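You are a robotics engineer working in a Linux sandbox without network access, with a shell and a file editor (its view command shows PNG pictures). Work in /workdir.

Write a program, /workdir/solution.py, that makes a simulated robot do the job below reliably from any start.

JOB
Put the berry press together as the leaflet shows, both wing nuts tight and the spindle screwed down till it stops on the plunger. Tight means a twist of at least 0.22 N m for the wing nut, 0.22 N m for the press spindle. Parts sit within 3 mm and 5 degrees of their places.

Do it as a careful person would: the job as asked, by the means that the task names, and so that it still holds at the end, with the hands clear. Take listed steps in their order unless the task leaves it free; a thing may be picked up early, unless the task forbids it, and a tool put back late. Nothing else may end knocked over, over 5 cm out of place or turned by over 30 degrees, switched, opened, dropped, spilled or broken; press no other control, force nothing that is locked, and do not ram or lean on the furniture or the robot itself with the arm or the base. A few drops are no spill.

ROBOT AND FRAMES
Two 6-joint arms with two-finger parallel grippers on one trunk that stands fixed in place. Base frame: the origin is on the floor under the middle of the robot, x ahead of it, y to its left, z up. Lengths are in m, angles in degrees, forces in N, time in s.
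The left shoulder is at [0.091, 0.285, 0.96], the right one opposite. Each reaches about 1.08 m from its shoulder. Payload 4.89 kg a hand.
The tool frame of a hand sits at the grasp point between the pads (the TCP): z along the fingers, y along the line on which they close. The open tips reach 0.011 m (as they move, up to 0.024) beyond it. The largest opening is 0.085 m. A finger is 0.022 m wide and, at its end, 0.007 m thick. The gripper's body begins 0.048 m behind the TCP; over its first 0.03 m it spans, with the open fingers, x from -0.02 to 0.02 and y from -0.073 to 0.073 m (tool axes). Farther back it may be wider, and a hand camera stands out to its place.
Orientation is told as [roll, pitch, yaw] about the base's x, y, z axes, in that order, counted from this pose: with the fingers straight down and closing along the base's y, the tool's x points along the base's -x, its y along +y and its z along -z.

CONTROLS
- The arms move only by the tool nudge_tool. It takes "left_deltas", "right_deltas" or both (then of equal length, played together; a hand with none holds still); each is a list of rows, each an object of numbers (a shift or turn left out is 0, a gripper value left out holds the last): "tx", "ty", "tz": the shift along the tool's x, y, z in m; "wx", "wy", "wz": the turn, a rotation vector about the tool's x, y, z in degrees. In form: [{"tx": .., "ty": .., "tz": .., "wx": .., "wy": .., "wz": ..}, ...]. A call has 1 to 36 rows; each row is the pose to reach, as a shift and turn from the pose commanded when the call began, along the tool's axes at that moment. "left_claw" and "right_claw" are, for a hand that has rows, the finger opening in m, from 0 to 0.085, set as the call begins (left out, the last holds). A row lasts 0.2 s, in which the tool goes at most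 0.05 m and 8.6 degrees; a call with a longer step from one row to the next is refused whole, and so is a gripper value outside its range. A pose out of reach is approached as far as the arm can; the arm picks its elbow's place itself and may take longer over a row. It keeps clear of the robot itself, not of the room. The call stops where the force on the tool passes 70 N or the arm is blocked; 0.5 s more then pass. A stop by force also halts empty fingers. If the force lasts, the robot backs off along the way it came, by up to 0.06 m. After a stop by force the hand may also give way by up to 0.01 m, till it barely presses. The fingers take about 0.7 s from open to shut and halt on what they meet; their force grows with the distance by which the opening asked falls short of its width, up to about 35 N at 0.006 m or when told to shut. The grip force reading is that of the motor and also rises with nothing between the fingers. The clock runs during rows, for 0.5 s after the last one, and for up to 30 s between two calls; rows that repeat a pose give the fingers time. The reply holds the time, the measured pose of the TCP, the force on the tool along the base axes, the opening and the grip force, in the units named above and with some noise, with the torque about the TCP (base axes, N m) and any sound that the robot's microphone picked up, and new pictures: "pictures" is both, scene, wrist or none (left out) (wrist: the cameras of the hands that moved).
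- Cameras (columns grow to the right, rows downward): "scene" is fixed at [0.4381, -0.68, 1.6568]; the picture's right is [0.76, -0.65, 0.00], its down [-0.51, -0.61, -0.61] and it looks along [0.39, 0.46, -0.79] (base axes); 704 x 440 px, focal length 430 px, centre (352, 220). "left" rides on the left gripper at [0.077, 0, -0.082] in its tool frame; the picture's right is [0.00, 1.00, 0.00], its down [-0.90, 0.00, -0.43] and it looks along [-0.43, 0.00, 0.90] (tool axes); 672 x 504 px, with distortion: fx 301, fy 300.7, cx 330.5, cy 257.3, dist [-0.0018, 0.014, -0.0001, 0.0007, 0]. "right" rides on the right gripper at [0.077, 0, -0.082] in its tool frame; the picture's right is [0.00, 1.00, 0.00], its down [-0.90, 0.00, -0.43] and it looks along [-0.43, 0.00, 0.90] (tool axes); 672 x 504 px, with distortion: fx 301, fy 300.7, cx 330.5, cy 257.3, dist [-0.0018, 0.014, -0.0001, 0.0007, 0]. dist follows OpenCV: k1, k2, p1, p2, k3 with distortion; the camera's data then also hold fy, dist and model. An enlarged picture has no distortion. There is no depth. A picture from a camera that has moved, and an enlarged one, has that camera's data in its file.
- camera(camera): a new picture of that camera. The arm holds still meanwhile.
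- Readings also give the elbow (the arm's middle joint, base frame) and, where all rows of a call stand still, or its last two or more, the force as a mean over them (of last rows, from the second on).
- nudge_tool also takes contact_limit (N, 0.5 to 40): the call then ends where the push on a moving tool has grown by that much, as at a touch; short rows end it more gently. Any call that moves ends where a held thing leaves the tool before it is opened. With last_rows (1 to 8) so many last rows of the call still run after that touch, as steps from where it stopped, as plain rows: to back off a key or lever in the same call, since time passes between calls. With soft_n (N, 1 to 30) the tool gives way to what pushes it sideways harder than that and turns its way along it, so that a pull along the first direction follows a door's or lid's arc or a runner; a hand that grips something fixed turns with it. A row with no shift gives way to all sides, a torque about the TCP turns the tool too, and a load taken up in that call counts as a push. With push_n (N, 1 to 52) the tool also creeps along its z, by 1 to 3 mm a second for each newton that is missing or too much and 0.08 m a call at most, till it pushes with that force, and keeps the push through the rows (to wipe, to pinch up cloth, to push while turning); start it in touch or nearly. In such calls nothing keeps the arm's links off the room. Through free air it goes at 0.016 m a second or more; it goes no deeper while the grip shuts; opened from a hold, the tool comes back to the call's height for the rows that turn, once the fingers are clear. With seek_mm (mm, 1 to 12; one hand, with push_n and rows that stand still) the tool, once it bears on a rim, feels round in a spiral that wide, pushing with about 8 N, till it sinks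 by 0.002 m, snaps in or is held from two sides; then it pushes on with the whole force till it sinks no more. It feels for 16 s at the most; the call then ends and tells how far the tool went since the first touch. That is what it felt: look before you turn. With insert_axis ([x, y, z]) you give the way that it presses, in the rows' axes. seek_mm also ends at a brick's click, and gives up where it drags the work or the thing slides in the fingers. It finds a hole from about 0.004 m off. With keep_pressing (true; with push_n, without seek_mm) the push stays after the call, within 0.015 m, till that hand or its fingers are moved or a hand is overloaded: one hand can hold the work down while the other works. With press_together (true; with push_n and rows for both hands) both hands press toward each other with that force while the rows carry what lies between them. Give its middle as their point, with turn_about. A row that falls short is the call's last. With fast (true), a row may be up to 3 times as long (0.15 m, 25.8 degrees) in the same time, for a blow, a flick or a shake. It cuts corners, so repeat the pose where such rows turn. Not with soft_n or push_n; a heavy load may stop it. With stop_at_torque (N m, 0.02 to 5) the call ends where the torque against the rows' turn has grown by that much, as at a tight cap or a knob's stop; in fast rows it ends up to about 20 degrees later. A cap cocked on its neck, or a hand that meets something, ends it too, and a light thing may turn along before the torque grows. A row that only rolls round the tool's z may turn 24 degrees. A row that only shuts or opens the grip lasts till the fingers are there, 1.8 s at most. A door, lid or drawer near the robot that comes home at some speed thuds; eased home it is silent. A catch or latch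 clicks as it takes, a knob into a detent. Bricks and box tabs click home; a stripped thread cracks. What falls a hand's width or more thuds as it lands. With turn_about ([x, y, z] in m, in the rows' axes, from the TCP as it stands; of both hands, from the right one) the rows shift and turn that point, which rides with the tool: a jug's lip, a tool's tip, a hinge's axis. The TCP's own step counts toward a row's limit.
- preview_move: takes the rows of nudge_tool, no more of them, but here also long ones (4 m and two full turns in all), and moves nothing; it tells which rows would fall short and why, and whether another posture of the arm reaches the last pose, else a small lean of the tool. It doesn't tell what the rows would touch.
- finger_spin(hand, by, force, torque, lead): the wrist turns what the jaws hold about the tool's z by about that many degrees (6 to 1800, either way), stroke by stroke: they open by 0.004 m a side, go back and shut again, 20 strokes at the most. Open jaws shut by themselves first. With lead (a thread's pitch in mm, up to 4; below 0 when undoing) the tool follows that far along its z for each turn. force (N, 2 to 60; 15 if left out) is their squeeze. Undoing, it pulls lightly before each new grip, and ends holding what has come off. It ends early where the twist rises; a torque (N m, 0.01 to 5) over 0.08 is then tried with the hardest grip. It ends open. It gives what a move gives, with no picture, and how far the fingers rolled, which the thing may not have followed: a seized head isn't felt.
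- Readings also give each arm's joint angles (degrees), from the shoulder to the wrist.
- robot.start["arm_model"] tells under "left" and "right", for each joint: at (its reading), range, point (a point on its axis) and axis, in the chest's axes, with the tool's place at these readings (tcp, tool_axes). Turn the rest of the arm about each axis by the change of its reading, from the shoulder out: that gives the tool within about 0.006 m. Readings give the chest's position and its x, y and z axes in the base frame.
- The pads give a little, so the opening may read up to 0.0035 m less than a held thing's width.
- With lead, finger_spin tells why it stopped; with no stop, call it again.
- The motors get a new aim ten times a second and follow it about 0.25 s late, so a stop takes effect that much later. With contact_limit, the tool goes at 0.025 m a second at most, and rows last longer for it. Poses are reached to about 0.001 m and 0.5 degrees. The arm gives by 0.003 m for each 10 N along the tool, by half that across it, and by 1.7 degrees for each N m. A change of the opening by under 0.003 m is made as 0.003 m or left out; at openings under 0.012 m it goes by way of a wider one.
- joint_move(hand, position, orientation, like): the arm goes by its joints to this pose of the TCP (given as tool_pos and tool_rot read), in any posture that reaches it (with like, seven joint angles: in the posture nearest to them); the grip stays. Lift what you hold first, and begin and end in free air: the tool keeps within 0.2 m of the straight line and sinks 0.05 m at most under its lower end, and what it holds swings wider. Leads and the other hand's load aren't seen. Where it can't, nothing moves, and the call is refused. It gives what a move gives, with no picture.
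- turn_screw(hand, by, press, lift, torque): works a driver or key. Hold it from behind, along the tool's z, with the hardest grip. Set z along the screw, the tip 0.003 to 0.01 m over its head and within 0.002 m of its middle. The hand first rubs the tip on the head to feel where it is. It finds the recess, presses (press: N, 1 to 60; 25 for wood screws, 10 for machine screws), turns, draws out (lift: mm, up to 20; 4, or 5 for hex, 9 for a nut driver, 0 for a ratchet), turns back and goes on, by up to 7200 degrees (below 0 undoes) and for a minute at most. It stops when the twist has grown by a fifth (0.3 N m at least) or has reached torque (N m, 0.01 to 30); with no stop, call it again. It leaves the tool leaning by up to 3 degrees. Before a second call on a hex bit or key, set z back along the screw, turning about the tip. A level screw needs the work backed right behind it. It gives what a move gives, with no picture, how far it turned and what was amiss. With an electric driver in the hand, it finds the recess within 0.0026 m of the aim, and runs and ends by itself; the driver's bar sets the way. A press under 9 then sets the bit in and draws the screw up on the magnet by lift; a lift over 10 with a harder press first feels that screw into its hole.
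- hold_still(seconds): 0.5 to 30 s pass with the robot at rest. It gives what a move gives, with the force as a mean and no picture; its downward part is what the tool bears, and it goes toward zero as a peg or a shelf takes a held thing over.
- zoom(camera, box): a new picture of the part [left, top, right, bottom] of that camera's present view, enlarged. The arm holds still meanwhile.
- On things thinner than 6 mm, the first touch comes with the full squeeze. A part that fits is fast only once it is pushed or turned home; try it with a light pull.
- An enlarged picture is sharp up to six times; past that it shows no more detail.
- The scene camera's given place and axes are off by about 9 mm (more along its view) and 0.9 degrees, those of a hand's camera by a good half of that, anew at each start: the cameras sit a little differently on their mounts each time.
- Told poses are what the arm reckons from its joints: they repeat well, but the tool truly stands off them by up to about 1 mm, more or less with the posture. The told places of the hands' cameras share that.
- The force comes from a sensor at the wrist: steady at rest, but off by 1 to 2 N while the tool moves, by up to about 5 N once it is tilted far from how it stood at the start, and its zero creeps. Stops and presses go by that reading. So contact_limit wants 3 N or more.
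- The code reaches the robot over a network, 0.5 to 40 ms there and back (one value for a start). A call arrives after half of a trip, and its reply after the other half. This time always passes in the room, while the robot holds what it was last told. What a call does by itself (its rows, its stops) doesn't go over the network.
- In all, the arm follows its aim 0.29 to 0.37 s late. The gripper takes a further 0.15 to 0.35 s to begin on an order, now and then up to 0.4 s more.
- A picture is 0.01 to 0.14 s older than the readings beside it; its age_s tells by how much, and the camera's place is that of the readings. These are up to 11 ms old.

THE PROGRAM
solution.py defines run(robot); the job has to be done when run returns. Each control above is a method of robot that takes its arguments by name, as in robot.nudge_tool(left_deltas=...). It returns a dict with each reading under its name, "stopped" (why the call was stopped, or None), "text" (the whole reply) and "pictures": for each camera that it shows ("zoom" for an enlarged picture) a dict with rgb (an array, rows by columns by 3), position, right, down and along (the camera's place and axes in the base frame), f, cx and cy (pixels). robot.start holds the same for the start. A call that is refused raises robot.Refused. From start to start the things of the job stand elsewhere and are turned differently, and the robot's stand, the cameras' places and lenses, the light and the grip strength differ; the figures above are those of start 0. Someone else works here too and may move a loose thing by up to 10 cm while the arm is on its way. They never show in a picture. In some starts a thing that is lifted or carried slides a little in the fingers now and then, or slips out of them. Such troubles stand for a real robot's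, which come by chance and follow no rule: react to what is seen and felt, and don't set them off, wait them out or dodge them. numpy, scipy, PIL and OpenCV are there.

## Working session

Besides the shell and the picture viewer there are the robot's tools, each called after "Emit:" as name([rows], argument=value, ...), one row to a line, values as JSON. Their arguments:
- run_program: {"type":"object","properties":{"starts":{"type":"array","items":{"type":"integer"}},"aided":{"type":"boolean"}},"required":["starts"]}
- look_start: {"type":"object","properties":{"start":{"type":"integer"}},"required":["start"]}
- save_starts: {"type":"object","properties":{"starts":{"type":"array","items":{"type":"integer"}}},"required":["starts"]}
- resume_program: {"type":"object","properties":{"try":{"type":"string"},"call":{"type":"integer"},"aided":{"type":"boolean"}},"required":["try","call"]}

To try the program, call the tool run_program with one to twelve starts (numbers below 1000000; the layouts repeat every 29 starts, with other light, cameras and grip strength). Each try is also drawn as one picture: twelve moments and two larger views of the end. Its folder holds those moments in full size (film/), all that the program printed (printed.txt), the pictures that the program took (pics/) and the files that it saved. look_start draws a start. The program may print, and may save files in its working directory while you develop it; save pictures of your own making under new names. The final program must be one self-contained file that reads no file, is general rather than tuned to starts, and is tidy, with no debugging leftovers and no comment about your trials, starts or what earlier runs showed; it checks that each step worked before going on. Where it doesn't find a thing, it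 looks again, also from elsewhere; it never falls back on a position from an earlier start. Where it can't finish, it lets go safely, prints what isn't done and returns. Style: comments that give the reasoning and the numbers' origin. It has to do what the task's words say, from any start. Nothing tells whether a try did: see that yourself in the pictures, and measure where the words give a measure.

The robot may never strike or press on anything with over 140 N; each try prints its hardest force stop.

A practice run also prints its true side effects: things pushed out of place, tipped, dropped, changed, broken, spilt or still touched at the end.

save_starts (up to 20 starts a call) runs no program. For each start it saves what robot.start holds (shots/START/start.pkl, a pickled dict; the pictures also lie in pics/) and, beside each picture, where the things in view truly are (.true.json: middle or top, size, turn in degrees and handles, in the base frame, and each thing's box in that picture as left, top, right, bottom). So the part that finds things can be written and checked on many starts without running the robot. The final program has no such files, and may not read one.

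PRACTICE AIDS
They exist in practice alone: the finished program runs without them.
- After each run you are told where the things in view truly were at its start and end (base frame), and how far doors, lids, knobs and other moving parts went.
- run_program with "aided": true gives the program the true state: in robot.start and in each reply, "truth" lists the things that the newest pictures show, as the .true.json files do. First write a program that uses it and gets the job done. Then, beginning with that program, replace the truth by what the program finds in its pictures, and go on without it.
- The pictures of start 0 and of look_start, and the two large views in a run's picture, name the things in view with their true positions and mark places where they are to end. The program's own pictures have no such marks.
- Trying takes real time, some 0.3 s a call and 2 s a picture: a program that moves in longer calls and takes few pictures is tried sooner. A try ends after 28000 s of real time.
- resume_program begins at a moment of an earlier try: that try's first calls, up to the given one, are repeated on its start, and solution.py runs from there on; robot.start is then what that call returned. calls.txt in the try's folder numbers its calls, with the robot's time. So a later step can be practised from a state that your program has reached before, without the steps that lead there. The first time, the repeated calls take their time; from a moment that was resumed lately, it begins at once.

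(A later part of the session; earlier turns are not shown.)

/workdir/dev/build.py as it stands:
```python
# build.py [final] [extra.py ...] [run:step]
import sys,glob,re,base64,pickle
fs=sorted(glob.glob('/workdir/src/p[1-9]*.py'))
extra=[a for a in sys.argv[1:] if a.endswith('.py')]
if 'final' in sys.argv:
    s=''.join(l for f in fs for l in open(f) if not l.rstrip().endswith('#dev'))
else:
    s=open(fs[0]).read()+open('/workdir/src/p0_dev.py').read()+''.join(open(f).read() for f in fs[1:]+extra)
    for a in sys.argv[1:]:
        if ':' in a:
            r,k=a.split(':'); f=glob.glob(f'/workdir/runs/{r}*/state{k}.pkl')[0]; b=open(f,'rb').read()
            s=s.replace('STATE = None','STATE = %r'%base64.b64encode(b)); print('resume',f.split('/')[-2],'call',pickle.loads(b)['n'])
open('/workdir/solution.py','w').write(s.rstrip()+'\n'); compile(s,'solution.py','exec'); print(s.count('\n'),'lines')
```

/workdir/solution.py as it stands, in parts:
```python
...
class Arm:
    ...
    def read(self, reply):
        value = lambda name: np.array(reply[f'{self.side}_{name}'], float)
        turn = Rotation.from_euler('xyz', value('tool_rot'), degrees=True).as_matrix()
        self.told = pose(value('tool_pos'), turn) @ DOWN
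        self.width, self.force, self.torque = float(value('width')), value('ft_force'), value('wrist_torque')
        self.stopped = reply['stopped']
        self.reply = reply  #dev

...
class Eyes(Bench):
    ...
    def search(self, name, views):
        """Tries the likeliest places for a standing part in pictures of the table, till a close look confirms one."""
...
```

```bash
cd /workdir; sed -n 331,641p src/p7_hand.py
```

```text
class Hands(Eyes):
    """Taking, carrying and setting down."""

    def __init__(self, robot):
        super().__init__(robot)
        self.slots = []                         # the poses of the staves in the racks
        self.move = None                        # the move under way
        self.origin = None                      # where its part can be put back, from being lifted till being seated
        self.held = None                        # the tool's pose in the frame of the part that it holds
        self.effort = 0                         # spent on the step in hand
        self.missed = []                        # tool poses at which a grip has failed: others are tried first

    def ease(self, arm, T, grip, rise, ignore):
        """How much room (mm) the open hand has at a pose and on its way there; None if it can't work there."""
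        poses = [T, backed(T, 20 * MM), backed(T)]
        if not all(arm.reaches(S) for S in poses + [shifted(T, rise * UP)]):
            return None
        if self.gap(arm, T, grip.opening, ignore=[ignore]) < 0.5 * MM:
            return None
        gap = min(self.gap(arm, S, grip.opening, ignore=(ignore, 'table')) for S in poses)
        failures = sum(abs(T - S).max() < 0.03 for S in self.missed)
        return None if gap < 1.5 * MM else min(gap / MM, 10) - abs(arm.posture(T)[1]) / 100 - 6 * failures

    def takes(self, arm, name, start, grips):
        """The grips that can take a part at `start`, each with its worth, the best first."""
        rooms = [(self.ease(arm, start @ grip.pose, grip, LIFTS[kind_of(name)], name), grip) for grip in grips]
        return sorted(((room - grip.cost, grip) for room, grip in rooms if room is not None), key=first, reverse=True)

    def plan(self, arm, name, takes, goals, drop):
        """The move that leaves the most room where the part is taken and where it is put, or None."""
        best = (-np.inf, None)
        for worth, grip in takes:
            for goal in goals if worth + 9.5 > best[0] else ():
                room = self.ease(arm, goal @ grip.pose, grip, drop, name)
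                if room is not None:
                    best = max(best, (worth + room, Move(arm, name, grip, goal, drop)), key=first)
        return best[1]

    def clear_spots(self, name, radius, arms):
        """A few places on the table with `radius` free round them, the handiest for the given arms first."""
        room, edge, cells = (a[::5, ::5] for a in (self.room(name), self.room(*self.things), MAP + self.table * UP))
        cost = np.max([flat_distance(cells, arm.base) for arm in arms], 0) + flat_distance(cells, self.middle(name)) / 8
        # A small thing may skid 30 mm when a grip fails, so room is worth a longer way, most of all at the edge.
        cost -= 1.5 * np.minimum(room - radius, 30 * MM) + 3 * np.minimum(edge - radius, 45 * MM)
        chosen, fit = [], (room > radius) & (edge > max(radius, 50 * MM))
        for p in cells[fit][cost[fit].argsort()]:
            if all(flat_distance(p, q) > 60 * MM for q in chosen):
                chosen.append(p)
                if len(chosen) == 14:
                    break
        return chosen

    def places(self, arm, name, posture):
        """The places where a part can be put down in a posture, each as a list of poses turned all round."""
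        solids, kind, stands = self.things[name][0], kind_of(name), posture[2, 2] > 0.99
        if stands and kind == 'spindle':
            return [all_round(shifted(self.at('block'), SPINDLE_FOOT * MM * UP))]
        corners = carry(posture, corners_of(solids))
        posture = shifted(posture, -carry(posture, middle_of(solids)) * [1, 1, 0] - corners[:, 2].min() * UP)
        radius = flat_distance(carry(posture, corners_of(solids)), 0 * X).max() + 10 * MM
        spots = [[T @ posture for T in all_round(pose(p))] for p in self.clear_spots(name, radius, (arm, self.right))]
        if stands and kind == 'stave':
            rest = self.others(name, 'table', 'rack 0', 'rack 1')
            empty = [T for T in self.slots if least_gap(carry(T, skin(solids)), 0, rest) > 8 * MM]
            spots = [all_round(T, 180) for T in sorted(empty, key=lambda T: flat_distance(T[:3, 3], self.right.base))] + spots
        return spots

    def on_table(self, name, T):
        return carry(T, corners_of(self.things[name][0]))[:, 2].min() < self.table + 3 * MM

    def ways(self, name, start):
        """Sets of grips for a part at `start`, each with a posture to put it down in that is nearer to standing."""
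        kind, lean = kind_of(name), angle_between(start[:3, 2], UP)
        if lean < 8:
            yield STANDING_GRIPS[kind], np.eye(4)
        if kind != 'wing nut':
            yield any_grips(kind, start, self.table), np.eye(4)
        elif lean > 165:                                    # it stands on its wings: set down leaning, it topples
            yield any_grips(kind, start, self.table), pose(turn=155 * X)
        elif 78 < lean < 135 and self.on_table(name, start):
            yield tip_grips(start, self.table), np.eye(4) if lean < 102 else NUT_LYING

    def moves(self, name, start, wanted=lambda T: True, ways=None):
        """The moves that take a part from `start` to a wanted pose on the table, the handiest first."""
        for grips, posture in ways or self.ways(name, start):
            grips = [grip for grip in grips if (posture @ grip.pose)[2, 2] < -0.2]       # fingers downward at the goal
            for arm in (self.right, self.left):
                takes = self.takes(arm, name, start, grips)[:40]
                for goals in self.places(arm, name, posture) if takes else ():
                    goals = list(filter(wanted, goals))
                    while move := self.plan(arm, name, takes, goals, LIFTS[kind_of(name)]):
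                        yield move
                        goals = [T for T in goals if T is not move.goal]

    def slides(self, name):
        """The moves that slide a nut straight over the table: to where it can be taken, else to where it is handier."""
        start, middle, arms = self.at(name), self.middle(name), (self.left, self.right)
        if kind_of(name) != 'wing nut' or not self.on_table(name, start):
            return
        shifts = np.array([length * toward(a) for length in np.arange(0.04, 0.34, 0.02) for a in range(0, 360, 10)])
        on_way, ends = np.linspace(0, shifts, 30), middle + shifts
        gone, rooms = np.linalg.norm(on_way, axis=-1), self.room(name)[cell_of(middle + on_way)]
        edge = self.room(*self.things)[cell_of(ends)]
        # The nut needs 27 mm round its middle to pass, and must draw away from what it touches now.
        passes = (rooms >= np.minimum(27 * MM, rooms[0] - 3 * MM + gone / 8)).all(0) & (edge > 40 * MM)
        # Fingers that lean back reach 0.85 m, an open hand wants 60 mm of room, and places tried before were no good.
        costs = np.min([flat_distance(ends, arm.base) for arm in arms], 0).clip(0.83) + gone[-1] / 8 \
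            - 2 * rooms[-1].clip(0, 60 * MM) - edge.clip(0, 90 * MM) \
            + sum(0.1 * (flat_distance(ends, T[:3, 3]) < 50 * MM) for T in self.missed)
        goals = [shifted(start, shift) for shift in shifts[passes][costs[passes].argsort()][:150]]
        takes = sorted(((worth, arm, grip) for arm in arms
                        for worth, grip in self.takes(arm, name, start, presses(start, arm.heading(middle)))[:10]),
                       key=first, reverse=True)
        for goal in chain((T for T in goals if next(self.moves(name, T), None)), goals) if takes else ():
            shift = (goal - start)[:3, 3]
            for _, arm, grip in takes:
                way = [shifted(start, step) @ grip.pose for step in np.linspace(shift, -LAG * unit(shift), 12)]
                if self.free(arm, [backed(way[0])] + way, 0, 3 * MM, ignore=(name, 'table')):
                    yield Move(arm, name, grip, goal, 0)

    def reach_for(self, move, aside=0 * X):
        """Brings the open fingers to a part, after a last look at it from close by."""
        (arm, name, grip, *_), self.move = move, move
        log('TAKE', arm.side, name, show(self.at(name)), '->', show(move.goal), 'grip', show(grip.pose), grip.opening, 'tilt %.0f' % angle_between((self.at(name) @ grip.pose)[:3, 2], -UP))  #dev
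        self.missed.append(self.at(name) @ grip.pose)
        if not self.travel(arm, backed(self.missed[-1]), grip.opening):
            raise Trouble(f'there is no free way to the {kind_of(name)}')
        if not self.refit(arm, name, 2.5 * MM, SIGHTED if grip.feels else FLAT):
            raise Trouble(f'the {kind_of(name)} is no longer there')
        pick = shifted(self.at(name) @ grip.pose, aside)
        arm.move(backed(pick, 20 * MM))
        if not arm.move(pick, contact_limit=6) and np.linalg.norm((arm.pose - pick)[:3, 3]) > 2 * MM:
            raise Trouble(f'the fingers met something at the {kind_of(name)}')

    def slide(self, move):
        """Presses the shut fingertips on a nut and draws it along: rubber holds on steel better than wood does."""
        arm, name, _, goal, _ = move
        shift = (goal - self.at(name))[:3, 3]
        self.reach_for(move, -LAG * unit(shift))
        arm.touch_down(4)
        arm.move(shifted(arm.aim, shift), shift=8 * MM)
        self.place(name, shifted(self.at(name), shift))
        self.let_go(0)
        self.move = None

    def take(self, move, lift=True):
        """Grips a part and lifts it."""
        arm, name, grip, *_ = move
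        self.reach_for(move)
        if grip.feels:
            arm.touch_down(1.5)
        arm.claw(grip.shut)
        self.check_grip()
        self.held = inv(self.at(name)) @ arm.pose
        if lift:
            guard = {'contact_limit': 12} if name in self.fallen else {}    # it may be caught under something
            if not arm.move(shifted(arm.aim, LIFTS[kind_of(name)] * UP), shift=15 * MM, **guard):
                raise Trouble(f'the {kind_of(name)} could not be lifted')
            self.origin = self.at(name)
            self.check_grip()
        self.missed.pop()
        self.in_hand(GRIPPED)

    def check_grip(self):
        if not self.move.grip.holds(self.move.arm):
            raise Trouble(f'the {kind_of(self.move.name)} is not in the fingers')

    def in_hand(self, doubt, slides=(0,)):
        """Measures how the part sits in the fingers; it may have slid out of them by any of the `slides` (mm)."""
        (arm, name, *_), held = self.move, self.held
        solids, others = self.things[name][0], self.others(name, 'table', 'block')
        view = self.close_up(arm, solids, arm.pose @ inv(held), 10 * MM)

        def edges_of(v, tool):
            points, tangents = visible_edges(v, solids, tool @ inv(held), others)
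            return carry(inv(held), points), tangents @ held[:3, :3]

        def fit(guess, price):
            """The less likely a guess is, the better it has to fit; and it gains nothing by hiding edges."""
            tool, quality, _ = fit_edges([view], edges_of, guess, doubt, arm.pose[:3, :3], 1.2 * MM)
            return quality * min(len(edges_of(view, tool)[0]) / expected, 1) - price, tool

        expected = len(edges_of(view, arm.pose)[0])
        if expected < 40:                                   # it is hidden from here, so there is nothing to learn
            log('in hand hidden', name, view.n)  #dev
            return
        quality, tool = max((fit(backed(arm.pose, -slide * MM), 0.006 * slide) for slide in slides), key=first)
        log('in hand', name, view.n, show(inv(arm.pose) @ tool), round(quality, 2))  #dev
        # What flat pads leave free: sliding along them, swinging about their line, and rolling if the hold is round.
        jogs = [T for s in tilts(3, 6, 10)[1:]
                for T in (pose(s * MM * X), pose(s * MM * UP), pose(turn=s * Y), inv(held) @ spin(s) @ held)]
        for price in (0.1, 0.15):
            if quality < sure(name) + 0.15:
                quality, tool = max([(quality, tool)] + [fit(tool @ T, price) for T in jogs], key=first)
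                log('   wider', show(inv(arm.pose) @ tool), round(quality, 2))  #dev
        if quality > sure(name) - 0.1:
            self.held = held @ inv(tool) @ arm.pose
        elif kind_of(name) != 'wing nut':                   # the fingers leave too little of a nut in view to be sure
            raise Trouble(f'the {kind_of(name)} has shifted in the fingers')

    def bring(self, goal):
        """Carries the held part to a pose in free air and lines it up there."""
        arm, name, *_ = self.move
        solids, _ = self.things.pop(name)
        try:
            if not self.travel(arm, goal @ self.held, load=carry(inv(self.held), skin(solids))):
                raise Trouble(f'there is no free way for the {kind_of(name)}')
        finally:
            self.place(name, arm.pose @ inv(self.held))
        self.check_grip()
        self.in_hand(CARRIED, range(0, 9, 2))
        arm.settle(goal @ self.held)

    def lower(self, goal):
        """Lowers the held part till something bears it; tells how far short of the goal that was."""
        (arm, name, *_), T = self.move, goal @ self.held
        # The arm gives by 3 mm for 10 N, so a part that is borne keeps the hand short of an aim below the goal.
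        for depth in (2.5 * MM, 5 * MM, 8 * MM):
            borne = not arm.move(shifted(T, -depth * UP), contact_limit=9) or (arm.pose - T)[2, 3] > MM - depth
            if borne:
                break
        log('short %.1f' % ((arm.pose - T)[2, 3] * 1000))  #dev
        self.place(name, arm.pose @ inv(self.held))
        self.check_grip()
        if not borne:
            raise Trouble(f'nothing bears the {kind_of(name)}')
        return (arm.pose - T)[2, 3]

    def seat(self, goal, drop, slack):
        """Sets the held part into its place; if it stops more than `slack` short, it is lifted and tried beside."""
        arm, name, *_ = self.move
        self.bring(shifted(goal, drop * UP))
        short = None
        for offset in PECKS:
            if short is not None:
                arm.move(shifted(arm.aim, 3 * MM * UP))
                arm.settle(shifted(goal, offset + (short + 3 * MM) * UP) @ self.held)
            short = self.lower(shifted(goal, offset))
            if short < slack:
                self.place(name, shifted(goal, offset))
                self.origin = None
                return
        arm.move(shifted(goal, drop * UP) @ self.held, shift=15 * MM)
        raise Trouble(f'the {kind_of(name)} would not go into its place')

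    def let_go(self, opening):
        arm = self.move.arm
        arm.claw(opening)
        self.held = self.origin = None
        if arm.reaches(backed(arm.aim)):
            arm.move(backed(arm.aim), shift=15 * MM)

    def transfer(self, move, slack):
        """Takes a part to its goal, lets go of it and looks whether it stays there."""
        self.take(move)
        self.seat(move.goal, move.drop, slack)
        self.let_go(move.grip.opening)
        if self.refit(move.arm, move.name, 2.5 * MM, ROLLING) and move.goal[2, 2] > 0.99:
            self.fallen.pop(move.name, None)
        elif move.name in self.fallen or kind_of(move.name) != 'wing nut':  # `sight` knows how a nut tips over
            self.fallen[move.name] = move.goal
        self.move = None

    def empty_hand(self):
        """After a mishap: a part that is still in the fingers goes back to where it came from."""
        if self.move is None:
            return
        arm, name, grip, goal, _ = self.move
        if self.held is not None or kind_of(name) == 'stave':
            self.fallen[name] = goal
        if self.origin is not None and grip.holds(arm):
            self.fallen[name] = self.origin
            try:
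                self.seat(self.origin, LIFTS[kind_of(name)], np.inf)
            except Trouble:                                 # then it is set on whatever is under it
                if grip.holds(arm):
                    arm.move(shifted(arm.aim, (self.table - arm.aim[2, 3]) * UP), contact_limit=6)
        self.let_go(max(grip.opening, arm.width))
        self.move = None

    def next_move(self, name, ready):
        """A move that makes a part ready, or ready for that; else one that at least betters its posture or place."""
        solids, start = self.things[name]
        starts = [start, turned_over(solids, start)] if kind_of(name) == 'stave' and start[2, 2] < 0.8 else [start]
        last_move = lambda T: next(self.moves(name, T, ready), None)
        last_but_one = lambda T: next((m for m in islice(self.moves(name, T), 120) if last_move(m.goal)), None)
        any_move = lambda T: next(self.moves(name, T), None) if T[2, 2] < 0.99 else None
        for search, T in product((last_move, last_but_one, any_move), starts):
            if move := search(T):
                self.place(name, T)
                return move
        posture = NUT_LYING if kind_of(name) == 'wing nut' else start
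        last_resort = self.moves(name, start, lambda T: flat_distance(T[:3, 3], start[:3, 3]) > 50 * MM,
                                 [(any_grips(kind_of(name), start, self.table), posture)])
        return next(chain(self.slides(name), last_resort), None)

    def prepare(self, name, plan_for):
        """Moves a part about the table till `plan_for` its pose finds a move that builds it in; gives that move."""
        ready = lambda T: T[2, 2] > 0.99 and plan_for(T)
        while not (move := ready(self.at(name))):
            self.effort += 1
            if self.effort > EFFORT or not (move := self.next_move(name, ready)):
                raise Trouble(f'the {kind_of(name)} could not be brought to hand')
            if move.drop:
                self.transfer(move, 14 * MM)                # a stave on the rim of a slot would be 18 mm short
            else:
                self.slide(move)
            self.locate(name)
        return move
```

```bash
cd /workdir; cat src/p8_job.py
```

```text
# ------------------------------------------------------------------------------------------------ the job

WORK_REACH = 0.862                  # from its foot, the right arm reaches this far with upright fingers over a post
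DRAG_LOSS = 10 * MM                 # a pull moves the pan this much less than the hand, as arm and fingers give
HOOP_SEAT = 128                     # the hoop's groove takes the top 12 mm of the staves
STROKE_END = 160                    # a stroke ends with the last joint at minus this angle
NUTS = ('wing nut 0', 'wing nut 1')
TWIST = 0.36                        # N m: the 0.22 asked for, and a margin for the chatter and creep of the reading

# The grips for taking a part and for turning it, the opening and the rise that let the hand turn back, the pitch,
# the part's height over the table as it meets its thread and when it is home, and the drop from which it is put on.
Thread = namedtuple('Thread', 'takes grips opening rise pitch start seat drop')
NUT_THREAD = Thread(NUT_GRIPS, NUT_GRIPS, 56 * MM, 0, 1.25 * MM, 202 * MM, (SHOULDER + BAR_HEIGHT) * MM, 15 * MM)
SPINDLE_THREAD = Thread(SPINDLE_GRIPS, HUB_GRIPS, 38 * MM, 24 * MM, 3 * MM, 167.5 * MM,
                        (PAN_FLOOR + PLUNGER_HEIGHT) * MM, 50 * MM)
PAN_ANY_WAY = [rod(PAN_RADIUS, 0, POST_TOP)]                # the pan, while it isn't known where its posts are


def must(T, name):
    if T is None:
        raise Trouble(f'the {name} was not found')
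    return T


def orient_pan(T, views):
    """The ring looks the same every 30 degrees; the posts and the spout tell which way the pan faces."""
    def shows(S, tone, points):
        total = 0.0
        for view in views:
            at = view.pixels(carry(S, np.array(points) * MM))[None]
            total += (sample(view.tone(tone), at) * sample(open_share(view), at) * view.inside(at)).sum()
        return total

    posts = [(side * POST_X, 0, z) for side in (1, -1) for z in range(SHOULDER, POST_TOP, 3)]
    T = max((T @ spin(30 * k) for k in range(6)), key=lambda S: shows(S, 'metal', posts))
    return max((T, T @ spin(180)), key=lambda S: shows(S, 'red', [(0, -r, 40) for r in range(128, 146, 3)]))


class Job(Hands):
    """The leaflet's steps. Each can be begun again after a mishap."""

    def __init__(self, robot):
        super().__init__(robot)
        self.done = []                          # the parts that are built in

    def find_pan(self):
        """Finds the table's height and the pan, and calibrates the right camera on it; gives the survey."""
        arm, views = self.right, self.survey(self.right)
        arm.learn_wood(views, arm.base[2] - 0.2)
        # Only at the table's true height do all pictures put the thin hoop in one place and at its size.
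        self.table = max(arm.base[2] - np.arange(0.14, 0.32, 0.01),
                         key=lambda z: best_match(plan_view(views, 'metal', z + HOOP_HEIGHT * MM), LOOKS['hoop'])[0])
        self.things['pan'] = (PAN_ANY_WAY, must(spot(views, 'pan', self.table), 'pan'))
        T, close = self.calibrate(arm, ring_edges, self.at('pan'), RING_TOP * MM, 70 * MM, range(0, 30, 3), True)
        self.table = T[2, 3]
        for view in views:
            view.remount(arm.mount)
        self.things['pan'] = (PAN, orient_pan(T, views + close))
        return views

    def find_racks(self, views):
        """Finds the two racks of staves, and calibrates the left camera on the front one."""
        arm, yaws = self.left, (-2, -1, 0, 1, 2)
        for name in ('rack 0', 'rack 1'):
            self.things[name] = (FULL_RACK, must(spot(views, 'rack', self.table, self.room() > 35 * MM), 'rack'))
        front, rear = sorted(('rack 0', 'rack 1'), key=lambda name: self.at(name)[0, 3])
        edges_of = lambda name: lambda v, S: visible_edges(v, FULL_RACK, S, self.others(name, 'table'))
        T, close = self.calibrate(arm, edges_of(front), self.at(front), 60 * MM, 110 * MM, yaws, False)
        for view in views:
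            view.remount(arm.mount)
        guesses = [pose([*self.at(rear)[:2, 3], T[2, 3]], T[:3, :3]) @ spin(a) for a in yaws]
        S = scan_edges(views, edges_of(rear), guesses, square(15 * MM, 1.5 * MM))
        S, quality, _ = fit_edges(views + close, edges_of(rear), S, FLAT)
        log('rack', show(S), quality)  #dev
        if quality < 0.3:
            raise Trouble('the second rack was not found')
        arm.level += self.table - T[2, 3]
        arm.aim = shifted(arm.aim, (self.table - T[2, 3]) * UP)
        for name, rack in ((front, T), (rear, S)):
            self.things[name] = (RACK, shifted(rack, (self.table - rack[2, 3]) * UP))
        self.slots = [self.at(name) @ slot(k) for name in (front, rear) for k in range(6)]
        for k, T in enumerate(self.slots):
            self.place(f'stave {k}', T)

    def look_round(self):
        """Finds the table and all parts."""
        if self.things:
            self.park(self.busy)
            self.things = {}
        right = self.find_pan()
        left = self.survey(self.left)
        self.left.learn_wood(left, self.table)
        self.chart_table(right + left)
        self.find_racks(left)
        # Till the rest is known, the hands keep above the tallest of it, as if the table were that much higher.
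        self.place('table', pose((self.table + PLUNGER_HEIGHT * MM) * UP))
        for name in ('hoop', 'crossbar', 'plunger', 'spindle', *NUTS):
            # A nut that the staves hide is looked for again when they are gone.
            if not self.search(name, right + left) and kind_of(name) != 'wing nut':
                self.find(name)
            if name == 'spindle':
                self.things['block'] = (SPINDLE_BLOCK, shifted(upright(self.at(name)), -SPINDLE_FOOT * MM * UP))
        self.place('table', pose(self.table * UP))
        for name, (solids, T) in self.things.items(): name[:5] != 'stave' and log(name, show(T))  #dev

    def pan_edges(self, view, T):
        """The marks that the pan is measured by: its ring, or once the hoop hides that, its posts and what it bears."""
        built = {name: (self.things[name][0], inv(self.at('pan')) @ self.at(name)) for name in self.done}
        built.update({'posts': (POSTS, np.eye(4))} if built else {})
        hiding = lambda name: [(solids, T @ S) for other, (solids, S) in built.items() if other != name]
        if 'hoop' not in built:
            return ring_edges(view, T, hiding(None))
        marks = [(S, *visible_edges(view, solids, T @ S, hiding(name) + [(PAN[:4], T)]))
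                 for name, (solids, S) in built.items() if name in ('posts', 'hoop', 'crossbar')]
        return np.vstack([carry(S, p) for S, p, _ in marks]), np.vstack([t @ S[:3, :3].T for S, _, t in marks])

    def sight_pan(self):
        """Measures the pan afresh, and with it all that is built on it; tells whether it was found."""
        arm, old, views, signed = self.right, self.at('pan'), [], 'hoop' not in self.done
        target = old[:3, 3] + (RING_TOP if signed else HOOP_SEAT) * MM * UP
        self.things['pan'] = (PAN_ANY_WAY, old)
        try:
            for S in self.viewpoints(arm, target, 0.26):
                if len(views) < 3 and self.travel(arm, S, WIDE_OPEN):
                    views.append(arm.look(target, 0.15))
        finally:
            self.things['pan'] = (PAN, old)
        for span in (18 * MM, 105 * MM) if views else ():   # nudged by a hand, or moved by someone
            turns = [old @ spin(a) for a in range(-14, 16, 2)]
            T = scan_edges(views, self.pan_edges, turns, square(span, 1.5 * MM), signed)
            T, quality, _ = fit_edges(views, self.pan_edges, T, FLAT, signed=signed)
            log('pan', views[0].n, show(T), 'moved', ((T - old)[:3, 3] * 1000).round(1), round(quality, 2))  #dev
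            if quality > sure('pan'):
                T = shifted(T, (self.table - T[2, 3]) * UP)
                self.place('pan', T if self.done else orient_pan(T, views))
                for name in self.done:
                    self.place(name, T @ inv(old) @ self.at(name))
                return True
        return False

    def pan_reach(self, T):
        """How far from the right arm's foot the farthest work on the pan lies."""
        posts, foot = carry(T, np.outer([1, -1], POST_X * MM * X)), self.right.base
        return max(*flat_distance(posts, foot), flat_distance(T[:3, 3], foot) + SOCKET_RADIUS * MM)

    def drag_plan(self):
        """The shortest free pull that brings the pan in reach: the shut hand's poses at its ends, the pan's goal."""
        arm, T = self.right, self.at('pan')
        room, others, outline = self.room('pan'), self.others('pan', 'table'), carry(T, corners_of(PAN[:2]))

        def clearance(pull):
            return min(*(least_gap(*arm.body(S, 0), [(POSTS, T)]) for S in pull[:2]),
                       *(self.gap(arm, S, 0, ignore=['pan']) for S in pull[1:]))

        for length, aside in product(np.arange(0.02, 0.2, 0.01), tilts(12, 24, 36, 48, 60)):
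            way = toward(arm.heading(T[:3, 3]) + 180 + aside)
            goal = shifted(T, length * way)
            if self.pan_reach(goal) > WORK_REACH - 8 * MM or room[cell_of(goal[:3, 3])] < (PAN_RADIUS - 3) * MM:
                continue
            gaps = [least_gap(outline + s * way, 0, others) for s in np.linspace(0, length, 8)]
            if min(gaps) < min(12 * MM, gaps[0] - MM):
                continue
            # The shut fingers meet the ring's inner wall 33 mm from its middle, with their tips 8 mm over its floor.
            hook = T[:3, 3] + 33 * MM * way + (PAN_FLOOR * MM + 8 * MM + tip_reach(0)) * UP
            hooks = [arm.rolled(hook, -UP, roll) for roll in range(-150, 151, 15)]
            pull = max(([shifted(S, s * way) for s in (-10 * MM, 0, length + DRAG_LOSS)] for S in hooks), key=clearance)
            if clearance(pull) > 6 * MM and arm.reaches(backed(pull[0])):
                return pull[0], pull[2], goal
        raise Trouble('the pan is out of reach and hemmed in')

    def draw_pan_near(self):
        """Slides the pan along the table till the right hand reaches all of it with the fingers straight down."""
        arm = self.right
        for _ in range(4):
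            if self.pan_reach(self.at('pan')) < WORK_REACH:
                return
            start, end, goal = self.drag_plan()
            log('DRAG', show(start), show(end))  #dev
            arm.claw(0)
            if not self.travel(arm, backed(start)):
                raise Trouble('there is no free way to the pan')
            if arm.move(start, contact_limit=8):
                arm.move(end, shift=6 * MM)
                self.place('pan', shifted(goal, (arm.pose - end)[:3, 3] * [1, 1, 0]))
                arm.move(shifted(arm.aim, -15 * MM * unit((end - start)[:3, 3])))
            arm.move(shifted(arm.aim, (start[2, 3] + 0.2 - arm.aim[2, 3]) * UP))
            if not self.sight_pan():
                raise Trouble('the pan was not found')
        raise Trouble('the pan would not slide')

    def planner(self, name, grips, goals, drop):
        """A function that plans the right hand's move to one of the goals for a part at any pose."""
        return lambda T: self.plan(self.right, name, self.takes(self.right, name, T, grips), goals, drop)

    def sits(self, name, goal):
        """Whether a part is in its place. One picture tells that to 3 mm, and there is no other rest so near."""
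        T = self.at(name)
        return np.linalg.norm((T - goal)[:3, 3]) < 5 * MM and angle_between(T[:3, 2], UP) < 5

    def install(self, name, grips, goals, drop, slack):
        self.locate(name)
        if not self.sits(name, goals[0]):                   # a part that slips over its place may well drop into it
            self.transfer(self.prepare(name, self.planner(name, grips, goals, drop)), slack)
            if name in self.fallen or not self.sits(name, goals[0]):
                self.fallen[name] = goals[0]
                raise Trouble(f'the {kind_of(name)} does not sit in its place')
        self.place(name, goals[0])                          # its seat tells better where it is than one picture
        self.fallen.pop(name, None)
        self.done.append(name)

    def set_stave(self, k):
        """Fills a socket: with a fallen stave if there is one, else with the nearest that the right hand can take."""
        self.draw_pan_near()
        way = (STAVE_FACES if k % 6 else STAVE_EDGES, all_round(self.at('pan') @ socket(k), 180), 28 * MM)
        loose = sorted((name for name in self.things if kind_of(name) == 'stave' and name not in self.done),
                       key=lambda name: (name not in self.fallen, flat_distance(self.middle(name), self.right.base)))
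        handy = (name for name in loose if name in self.fallen or self.planner(name, *way)(self.at(name)))
        self.install(next(handy, loose[0]), *way, 12 * MM)  # on the ring, it would stop 22 mm short

    def set_on_axis(self, name, grips, height, step, drop, slack):
        """Puts a part on the pan's axis, `height` mm over the table; it fits turned by any multiple of `step`."""
        self.install(name, grips, all_round(self.at('pan') @ pose(height * MM * UP), step), drop, slack)

    def regrip(self, name, thread, look):
        """Lets go of a part on its thread, turns the hand back as far as the wrist goes and grips it again."""
        arm = self.right
        now = upright(arm.pose @ inv(self.held))
        self.place(name, pose([*self.at(name)[:2, 3], now[2, 3]], now[:3, :3]))
        arm.claw(thread.opening)
        self.held, self.fallen[name] = None, self.at(name)
        if thread.rise:
            clear = backed(arm.aim, thread.rise)
            over = backed(self.at(name) @ thread.grips[0].pose, thread.rise)[:3, 3]
            over = arm.rolled(over, -UP, arm.posture(clear)[1])
            arm.follow(arm.line(arm.aim, clear, 12 * MM) + arm.line(clear, over))
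        if look:
            self.triangulate(arm, name, range(-90, 90, 6))  # the part may have lagged, or spun when let go
        poses = [upright(self.at(name)) @ grip.pose for grip in thread.grips]
        T = max((S for S in poses if arm.reaches(S)), key=lambda S: arm.posture(S)[1])
        arm.roll(arm.posture(arm.aim)[1] - arm.posture(T)[1])
        if thread.rise:
            arm.settle(backed(T, thread.rise), 2 * MM)
            if not arm.move(T, contact_limit=6):
                raise Trouble(f'the hand was stopped at the {kind_of(name)}')
        arm.settle(T, 0.9 * MM)
        arm.claw(0)
        if not thread.grips[0].holds(arm):
            raise Trouble(f'the {kind_of(name)} is not on its thread')
        self.held = inv(upright(self.at(name))) @ arm.pose

    def tighten(self):
        """Turns on in small steps; tells whether the twist reached its mark."""
        arm = self.right
        zero = arm.twist()
        for turned in np.arange(0, arm.posture(arm.aim)[1] + STROKE_END, 2.5):
            arm.roll(2.5)
            if arm.torque[2] - zero > 0.75 * TWIST and arm.twist() - zero > TWIST:
                return True
            if turned % 60 == 57.5 and arm.twist() - zero < 0.06:           # it still runs free
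                break
        return False

    def screw(self, name, thread):
        """Screws the held part down, a stroke of the wrist at a time, till it is tight on its seat."""
        arm, firm, calm = self.right, False, False
        for stroke in range(int(3 * (thread.start - thread.seat) / thread.pitch) + 8):
            self.regrip(name, thread, look=not calm or stroke % 4 == 0)
            gap = self.at(name)[2, 3] - self.table - thread.seat
            log('STROKE', stroke, 'over seat %.1f' % (gap * 1000))  #dev
            if firm and gap < 3 * MM:
                firm = calm = False
                if self.tighten():
                    self.place(name, upright(arm.pose @ inv(self.held)))
                    self.let_go(thread.opening)
                    self.triangulate(arm, name, range(-30, 31, 6))  #dev
                    return
            else:
                before, step = arm.force, ROW_ROLL if gap > 2 * MM + thread.pitch else 10
                firm = not arm.roll(arm.posture(arm.aim)[1] + STROKE_END, step, thread.pitch, stop_at_torque=0.12)
                calm = not firm and np.linalg.norm(arm.force - before) < 5
        raise Trouble(f'the {kind_of(name)} did not come tight')

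    def pinpoint(self, name):
        """Measures what a part is to be screwed to, from just over it; gives a point on its axis."""
        arm = self.right
        if not self.travel(arm, arm.rolled(self.middle(name) + 65 * MM * UP, -UP, -60), WIDE_OPEN):
            raise Trouble(f'there is no free way to the {name}')
        self.triangulate(arm, name)
        return self.at(name)[:3, 3]

    def fasten(self, name, thread, onto):
        """Puts a part on the thread of the thing `onto`, unless it is there already, and screws it tight."""
        planner = lambda axis: self.planner(name, thread.takes, all_round(pose([*axis[:2], self.table + thread.start])),
                                            thread.drop)
        self.locate(name)
        T, axis = self.at(name), self.at(onto)[:3, 3]
        if flat_distance(T[:3, 3], axis) < 4 * MM and T[2, 2] > 0.98 and T[2, 3] > self.table + thread.seat - 4 * MM:
            self.place(name, upright(T))
            self.take(must(self.planner(name, thread.grips, [upright(T)], 0)(upright(T)), 'grip'), lift=False)
        else:
            self.prepare(name, planner(axis))
            self.take(must(planner(self.pinpoint(onto))(self.at(name)), 'grip'))
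            self.seat(self.move.goal, thread.drop, thread.drop / 3)
        self.screw(name, thread)
        self.move = None
        self.fallen.pop(name)
        self.done.append(name)

    def handy(self, name):
        """Whether a part can be taken where it lies, or after one slide."""
        poses = chain([self.at(name)], (move.goal for move in islice(self.slides(name), 1)))
        return any(next(self.moves(name, T), None) for T in poses)

    def set_nut(self, side):
        """Screws a nut onto one of the posts: the one already in work, else one that the other doesn't hem in."""
        loose = [name for name in NUTS if name not in self.done]
        for name in loose:
            self.find(name)
        name = next(chain((name for name in loose if name in self.fallen), filter(self.handy, loose), loose))
        self.things['post'] = (POST_END, self.at('pan') @ pose(side * POST_X * MM * X))
        try:
            self.fasten(name, NUT_THREAD, 'post')
        finally:
            del self.things['post']

    def recover(self, thorough):
        """After a mishap: frees the hand and measures the pan again, if `thorough` also what stands about."""
        self.empty_hand()
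        if self.slots:
            self.sight_pan()
        for name in list(self.things) if thorough else ():
            if kind_of(name) in LOOKS.keys() - {'pan', 'rack'} and name not in self.done and name not in self.fallen:
                self.sight(name)

    def steps(self):
        # The staves by the posts come first, while the fingers still have room beside them. Each drop clears what the
        # part goes over or into, and each slack is about half of how far short it would stop on top of that.
        return [('finding the parts', self.look_round)] + \
               [(f'stave {n + 1}', partial(self.set_stave, k))
                for n, k in enumerate((0, 6, 1, 2, 3, 4, 5, 7, 8, 9, 10, 11))] + \
               [('the hoop', partial(self.set_on_axis, 'hoop', HOOP_GRIPS, HOOP_SEAT, 30, 20 * MM, 6 * MM)),
                ('the plunger', partial(self.set_on_axis, 'plunger', PLUNGER_GRIPS, PAN_FLOOR, 30, 115 * MM, 12 * MM)),
                ('the crossbar', partial(self.set_on_axis, 'crossbar', BAR_GRIPS, SHOULDER, 180, 38 * MM, 12 * MM)),
                ('the first wing nut', partial(self.set_nut, 1)), ('the second wing nut', partial(self.set_nut, -1)),
                ('the spindle', partial(self.fasten, 'spindle', SPINDLE_THREAD, 'crossbar')),
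                ('clearing the hands', lambda: self.park(self.busy))]


def persevere(job, name, step, mishaps):
    """Tries a step till it works or has cost too much; tells whether it worked."""
    job.effort = attempt = 0
    while job.effort < EFFORT:
        try:
            if attempt:
                job.recover(thorough=attempt % 3 == 2)
            step()
            return True
        except mishaps as mishap:
            log('MISHAP', name, attempt, 'call', job.right.robot.n, mishap, '' if isinstance(mishap, Trouble) else traceback.format_exc())  #dev
            print(f'At {name}: {mishap}.')
            job.effort, attempt = job.effort + 2, attempt + 1
    return False


def run(robot):
    robot = Counted(robot)  #dev
    job, mishaps = Job(robot), (Trouble, ValueError, robot.Refused)     # ValueError: there was nothing to choose from
    steps = job.steps()
    for k, (name, step) in enumerate(steps):
        if skip(job, robot, k): continue  #dev
        if not persevere(job, name, step, mishaps):
            for clear in (job.empty_hand, lambda: job.park(job.busy)):
                with suppress(*mishaps):
                    clear()
            print('Gave up. Not done:', ', '.join(name for name, _ in steps[k:-1]) or name)
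            return
    print('The press is assembled.')
```

```bash
cd /workdir; cp -r src src_b5; cat dev/ed.py; for f in src/p[1-9]*.py; do awk -v f=$f 'length($0)>120 && $0 !~ /#dev$/ {print f":"NR": "$0}' $f; done
cat > dev/lint.py <<'E'
import ast,sys,re,collections
src=open('/workdir/solution.py').read(); t=ast.parse(src)
names=collections.Counter()
for n in ast.walk(t):
    if isinstance(n,ast.Name) and isinstance(n.ctx,ast.Load): names[n.id]+=1
    if isinstance(n,ast.Attribute) and isinstance(n.ctx,ast.Load): names['.'+n.attr]+=1
for n in ast.walk(t):
    if isinstance(n,(ast.FunctionDef,ast.ClassDef)) and not n.name.startswith('__') and not names[n.name]+names['.'+n.name]: print('unused def',n.name,n.lineno)
    if isinstance(n,ast.alias) and not names[(n.asname or n.name)]: print('unused import',n.name)
    if isinstance(n,ast.Attribute) and isinstance(n.ctx,ast.Store) and not names['.'+n.attr]: print('unused attr',n.attr,n.lineno)
for n in t.body:
    if isinstance(n,ast.Assign):
        for x in ast.walk(n):
            if isinstance(x,ast.Name) and isinstance(x.ctx,ast.Store) and not names[x.id]: print('unused const',x.id,x.lineno)
for f in ast.walk(t):
    if isinstance(f,ast.FunctionDef):
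        loads={x.id for x in ast.walk(f) if isinstance(x,ast.Name) and isinstance(x.ctx,ast.Load)}
        for x in ast.walk(f):
            if isinstance(x,ast.Name) and isinstance(x.ctx,ast.Store) and x.id not in loads and x.id!='_': print('unused local',f.name,x.id,x.lineno)
        for a in f.args.args:
            if a.arg not in loads and a.arg!='self': print('unused arg',f.name,a.arg)
# undefined names
import builtins,symtable
top=symtable.symtable(src,'s','exec'); g={s.get_name() for s in top.get_symbols() if s.is_assigned() or s.is_imported() or s.is_namespace()}
def walk(st):
    for s in st.get_symbols():
        if s.is_global() and s.is_referenced() and s.get_name() not in g and not hasattr(builtins,s.get_name()): print('undefined',s.get_name(),st.get_name())
    for c in st.get_children(): walk(c)
walk(top)
for i,l in enumerate(src.split('\n')):
    if len(l)>120: print('long',i+1,len(l))
    if re.search(r'\b(trial|earlier run|debug|log\(|truth|open\(|pickle)',l): print('word',i+1,l)
E
python dev/build.py final; python dev/lint.py
```

```text
def sub(f,a,b,n=1):
    f='/workdir/src/'+f if '/' not in f else f
    import glob; f=glob.glob(f+'*')[0]
    s=open(f).read(); assert s.count(a)>=1,(f,a); open(f,'w').write(s.replace(a,b,n))
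def between(f,a,b,new):
    import glob; f=glob.glob('/workdir/src/'+f+'*')[0]
    s=open(f).read(); i=s.index(a); j=s.index(b,i) if b else len(s); open(f,'w').write(s[:i]+new+s[j:])
src/p4_map.py:108:         # It stands either way up, or lies on its barrel with the wings level, with one of them on the table, or with both.
src/p4_map.py:110:         return [[rough @ spin(yaw) @ T for yaw in range(0, 180, 10)] for T in (np.eye(4), turned_over(NUT, np.eye(4)))] + \
src/p5_arm.py:100:                            ((outer + 0.04 * T[:3, 2], outer, 2), (outer, inner, 4), (inner, root, 5), (root, elbow, 12))])
src/p6_bench.py:38:         columns = [(p + r * toward(arm.heading(p) + 180 + aside), share) for p, share in ((a, 0), (b, 1)) for r, aside in near]
src/p6_bench.py:44:         levels = np.r_[low + np.array([0, 15, 30, 55, 85, 120, 160, 205, 255, 310, 370]) * MM, high + np.array([0, 25]) * MM]
src/p6_bench.py:75:         costs = np.hypot(np.linalg.norm(poses[:, None, :3, 3] - poses[:, :3, 3], axis=-1), 0.05 * np.sqrt(abs(3 - turns)))
src/p6_bench.py:151:         """The table is the largest patch of wood in sight, and square to the robot; what is large and pale on it is the leaflet."""
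src/p6_bench.py:204:                 T = self.viewpoint(arm, target, distance + farther, heading + roll, np.linalg.norm(swing), bearing(swing))
src/p6_bench.py:235:         T, quality, arm.mount = fit_edges(views, edges_of, nudged(guess, step * [1, 1, 1, 0, 0, 1, 0, 0, 0, 0, 0, 0], np.eye(3)),
src/p7_hand.py:183:         """Measures a loose part afresh, as it may have been moved or have fallen; if need be all the table is searched."""
src/p7_hand.py:288:     'spindle': [((0, 0, z), toward(a), width) for z, width in ((48, 13), (62, 13), (85, 22)) for a in range(0, 180, 15)],
src/p7_hand.py:313:     return [grip for grip in grips if least_gap(carry(grip.pose, hand_skin(round(grip.opening / MM))), 0, part) > 0.7 * MM]
src/p7_hand.py:396:             spots = [all_round(T, 180) for T in sorted(empty, key=lambda T: flat_distance(T[:3, 3], self.right.base))] + spots
2136 lines
unused def wrap 38
unused def run 2126
unused local reaches axis 770
unused arg viewpoint arm
word 337         logs = np.log(cv2.GaussianBlur(self.rgb.astype('f4'), (0, 0), 0.9) + 6)
long 620 123
long 622 123
long 804 122
long 937 127
long 943 125
long 974 122
long 1048 132
long 1101 122
long 1131 129
long 1313 123
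long 1418 121
long 1443 123
long 1526 126
```

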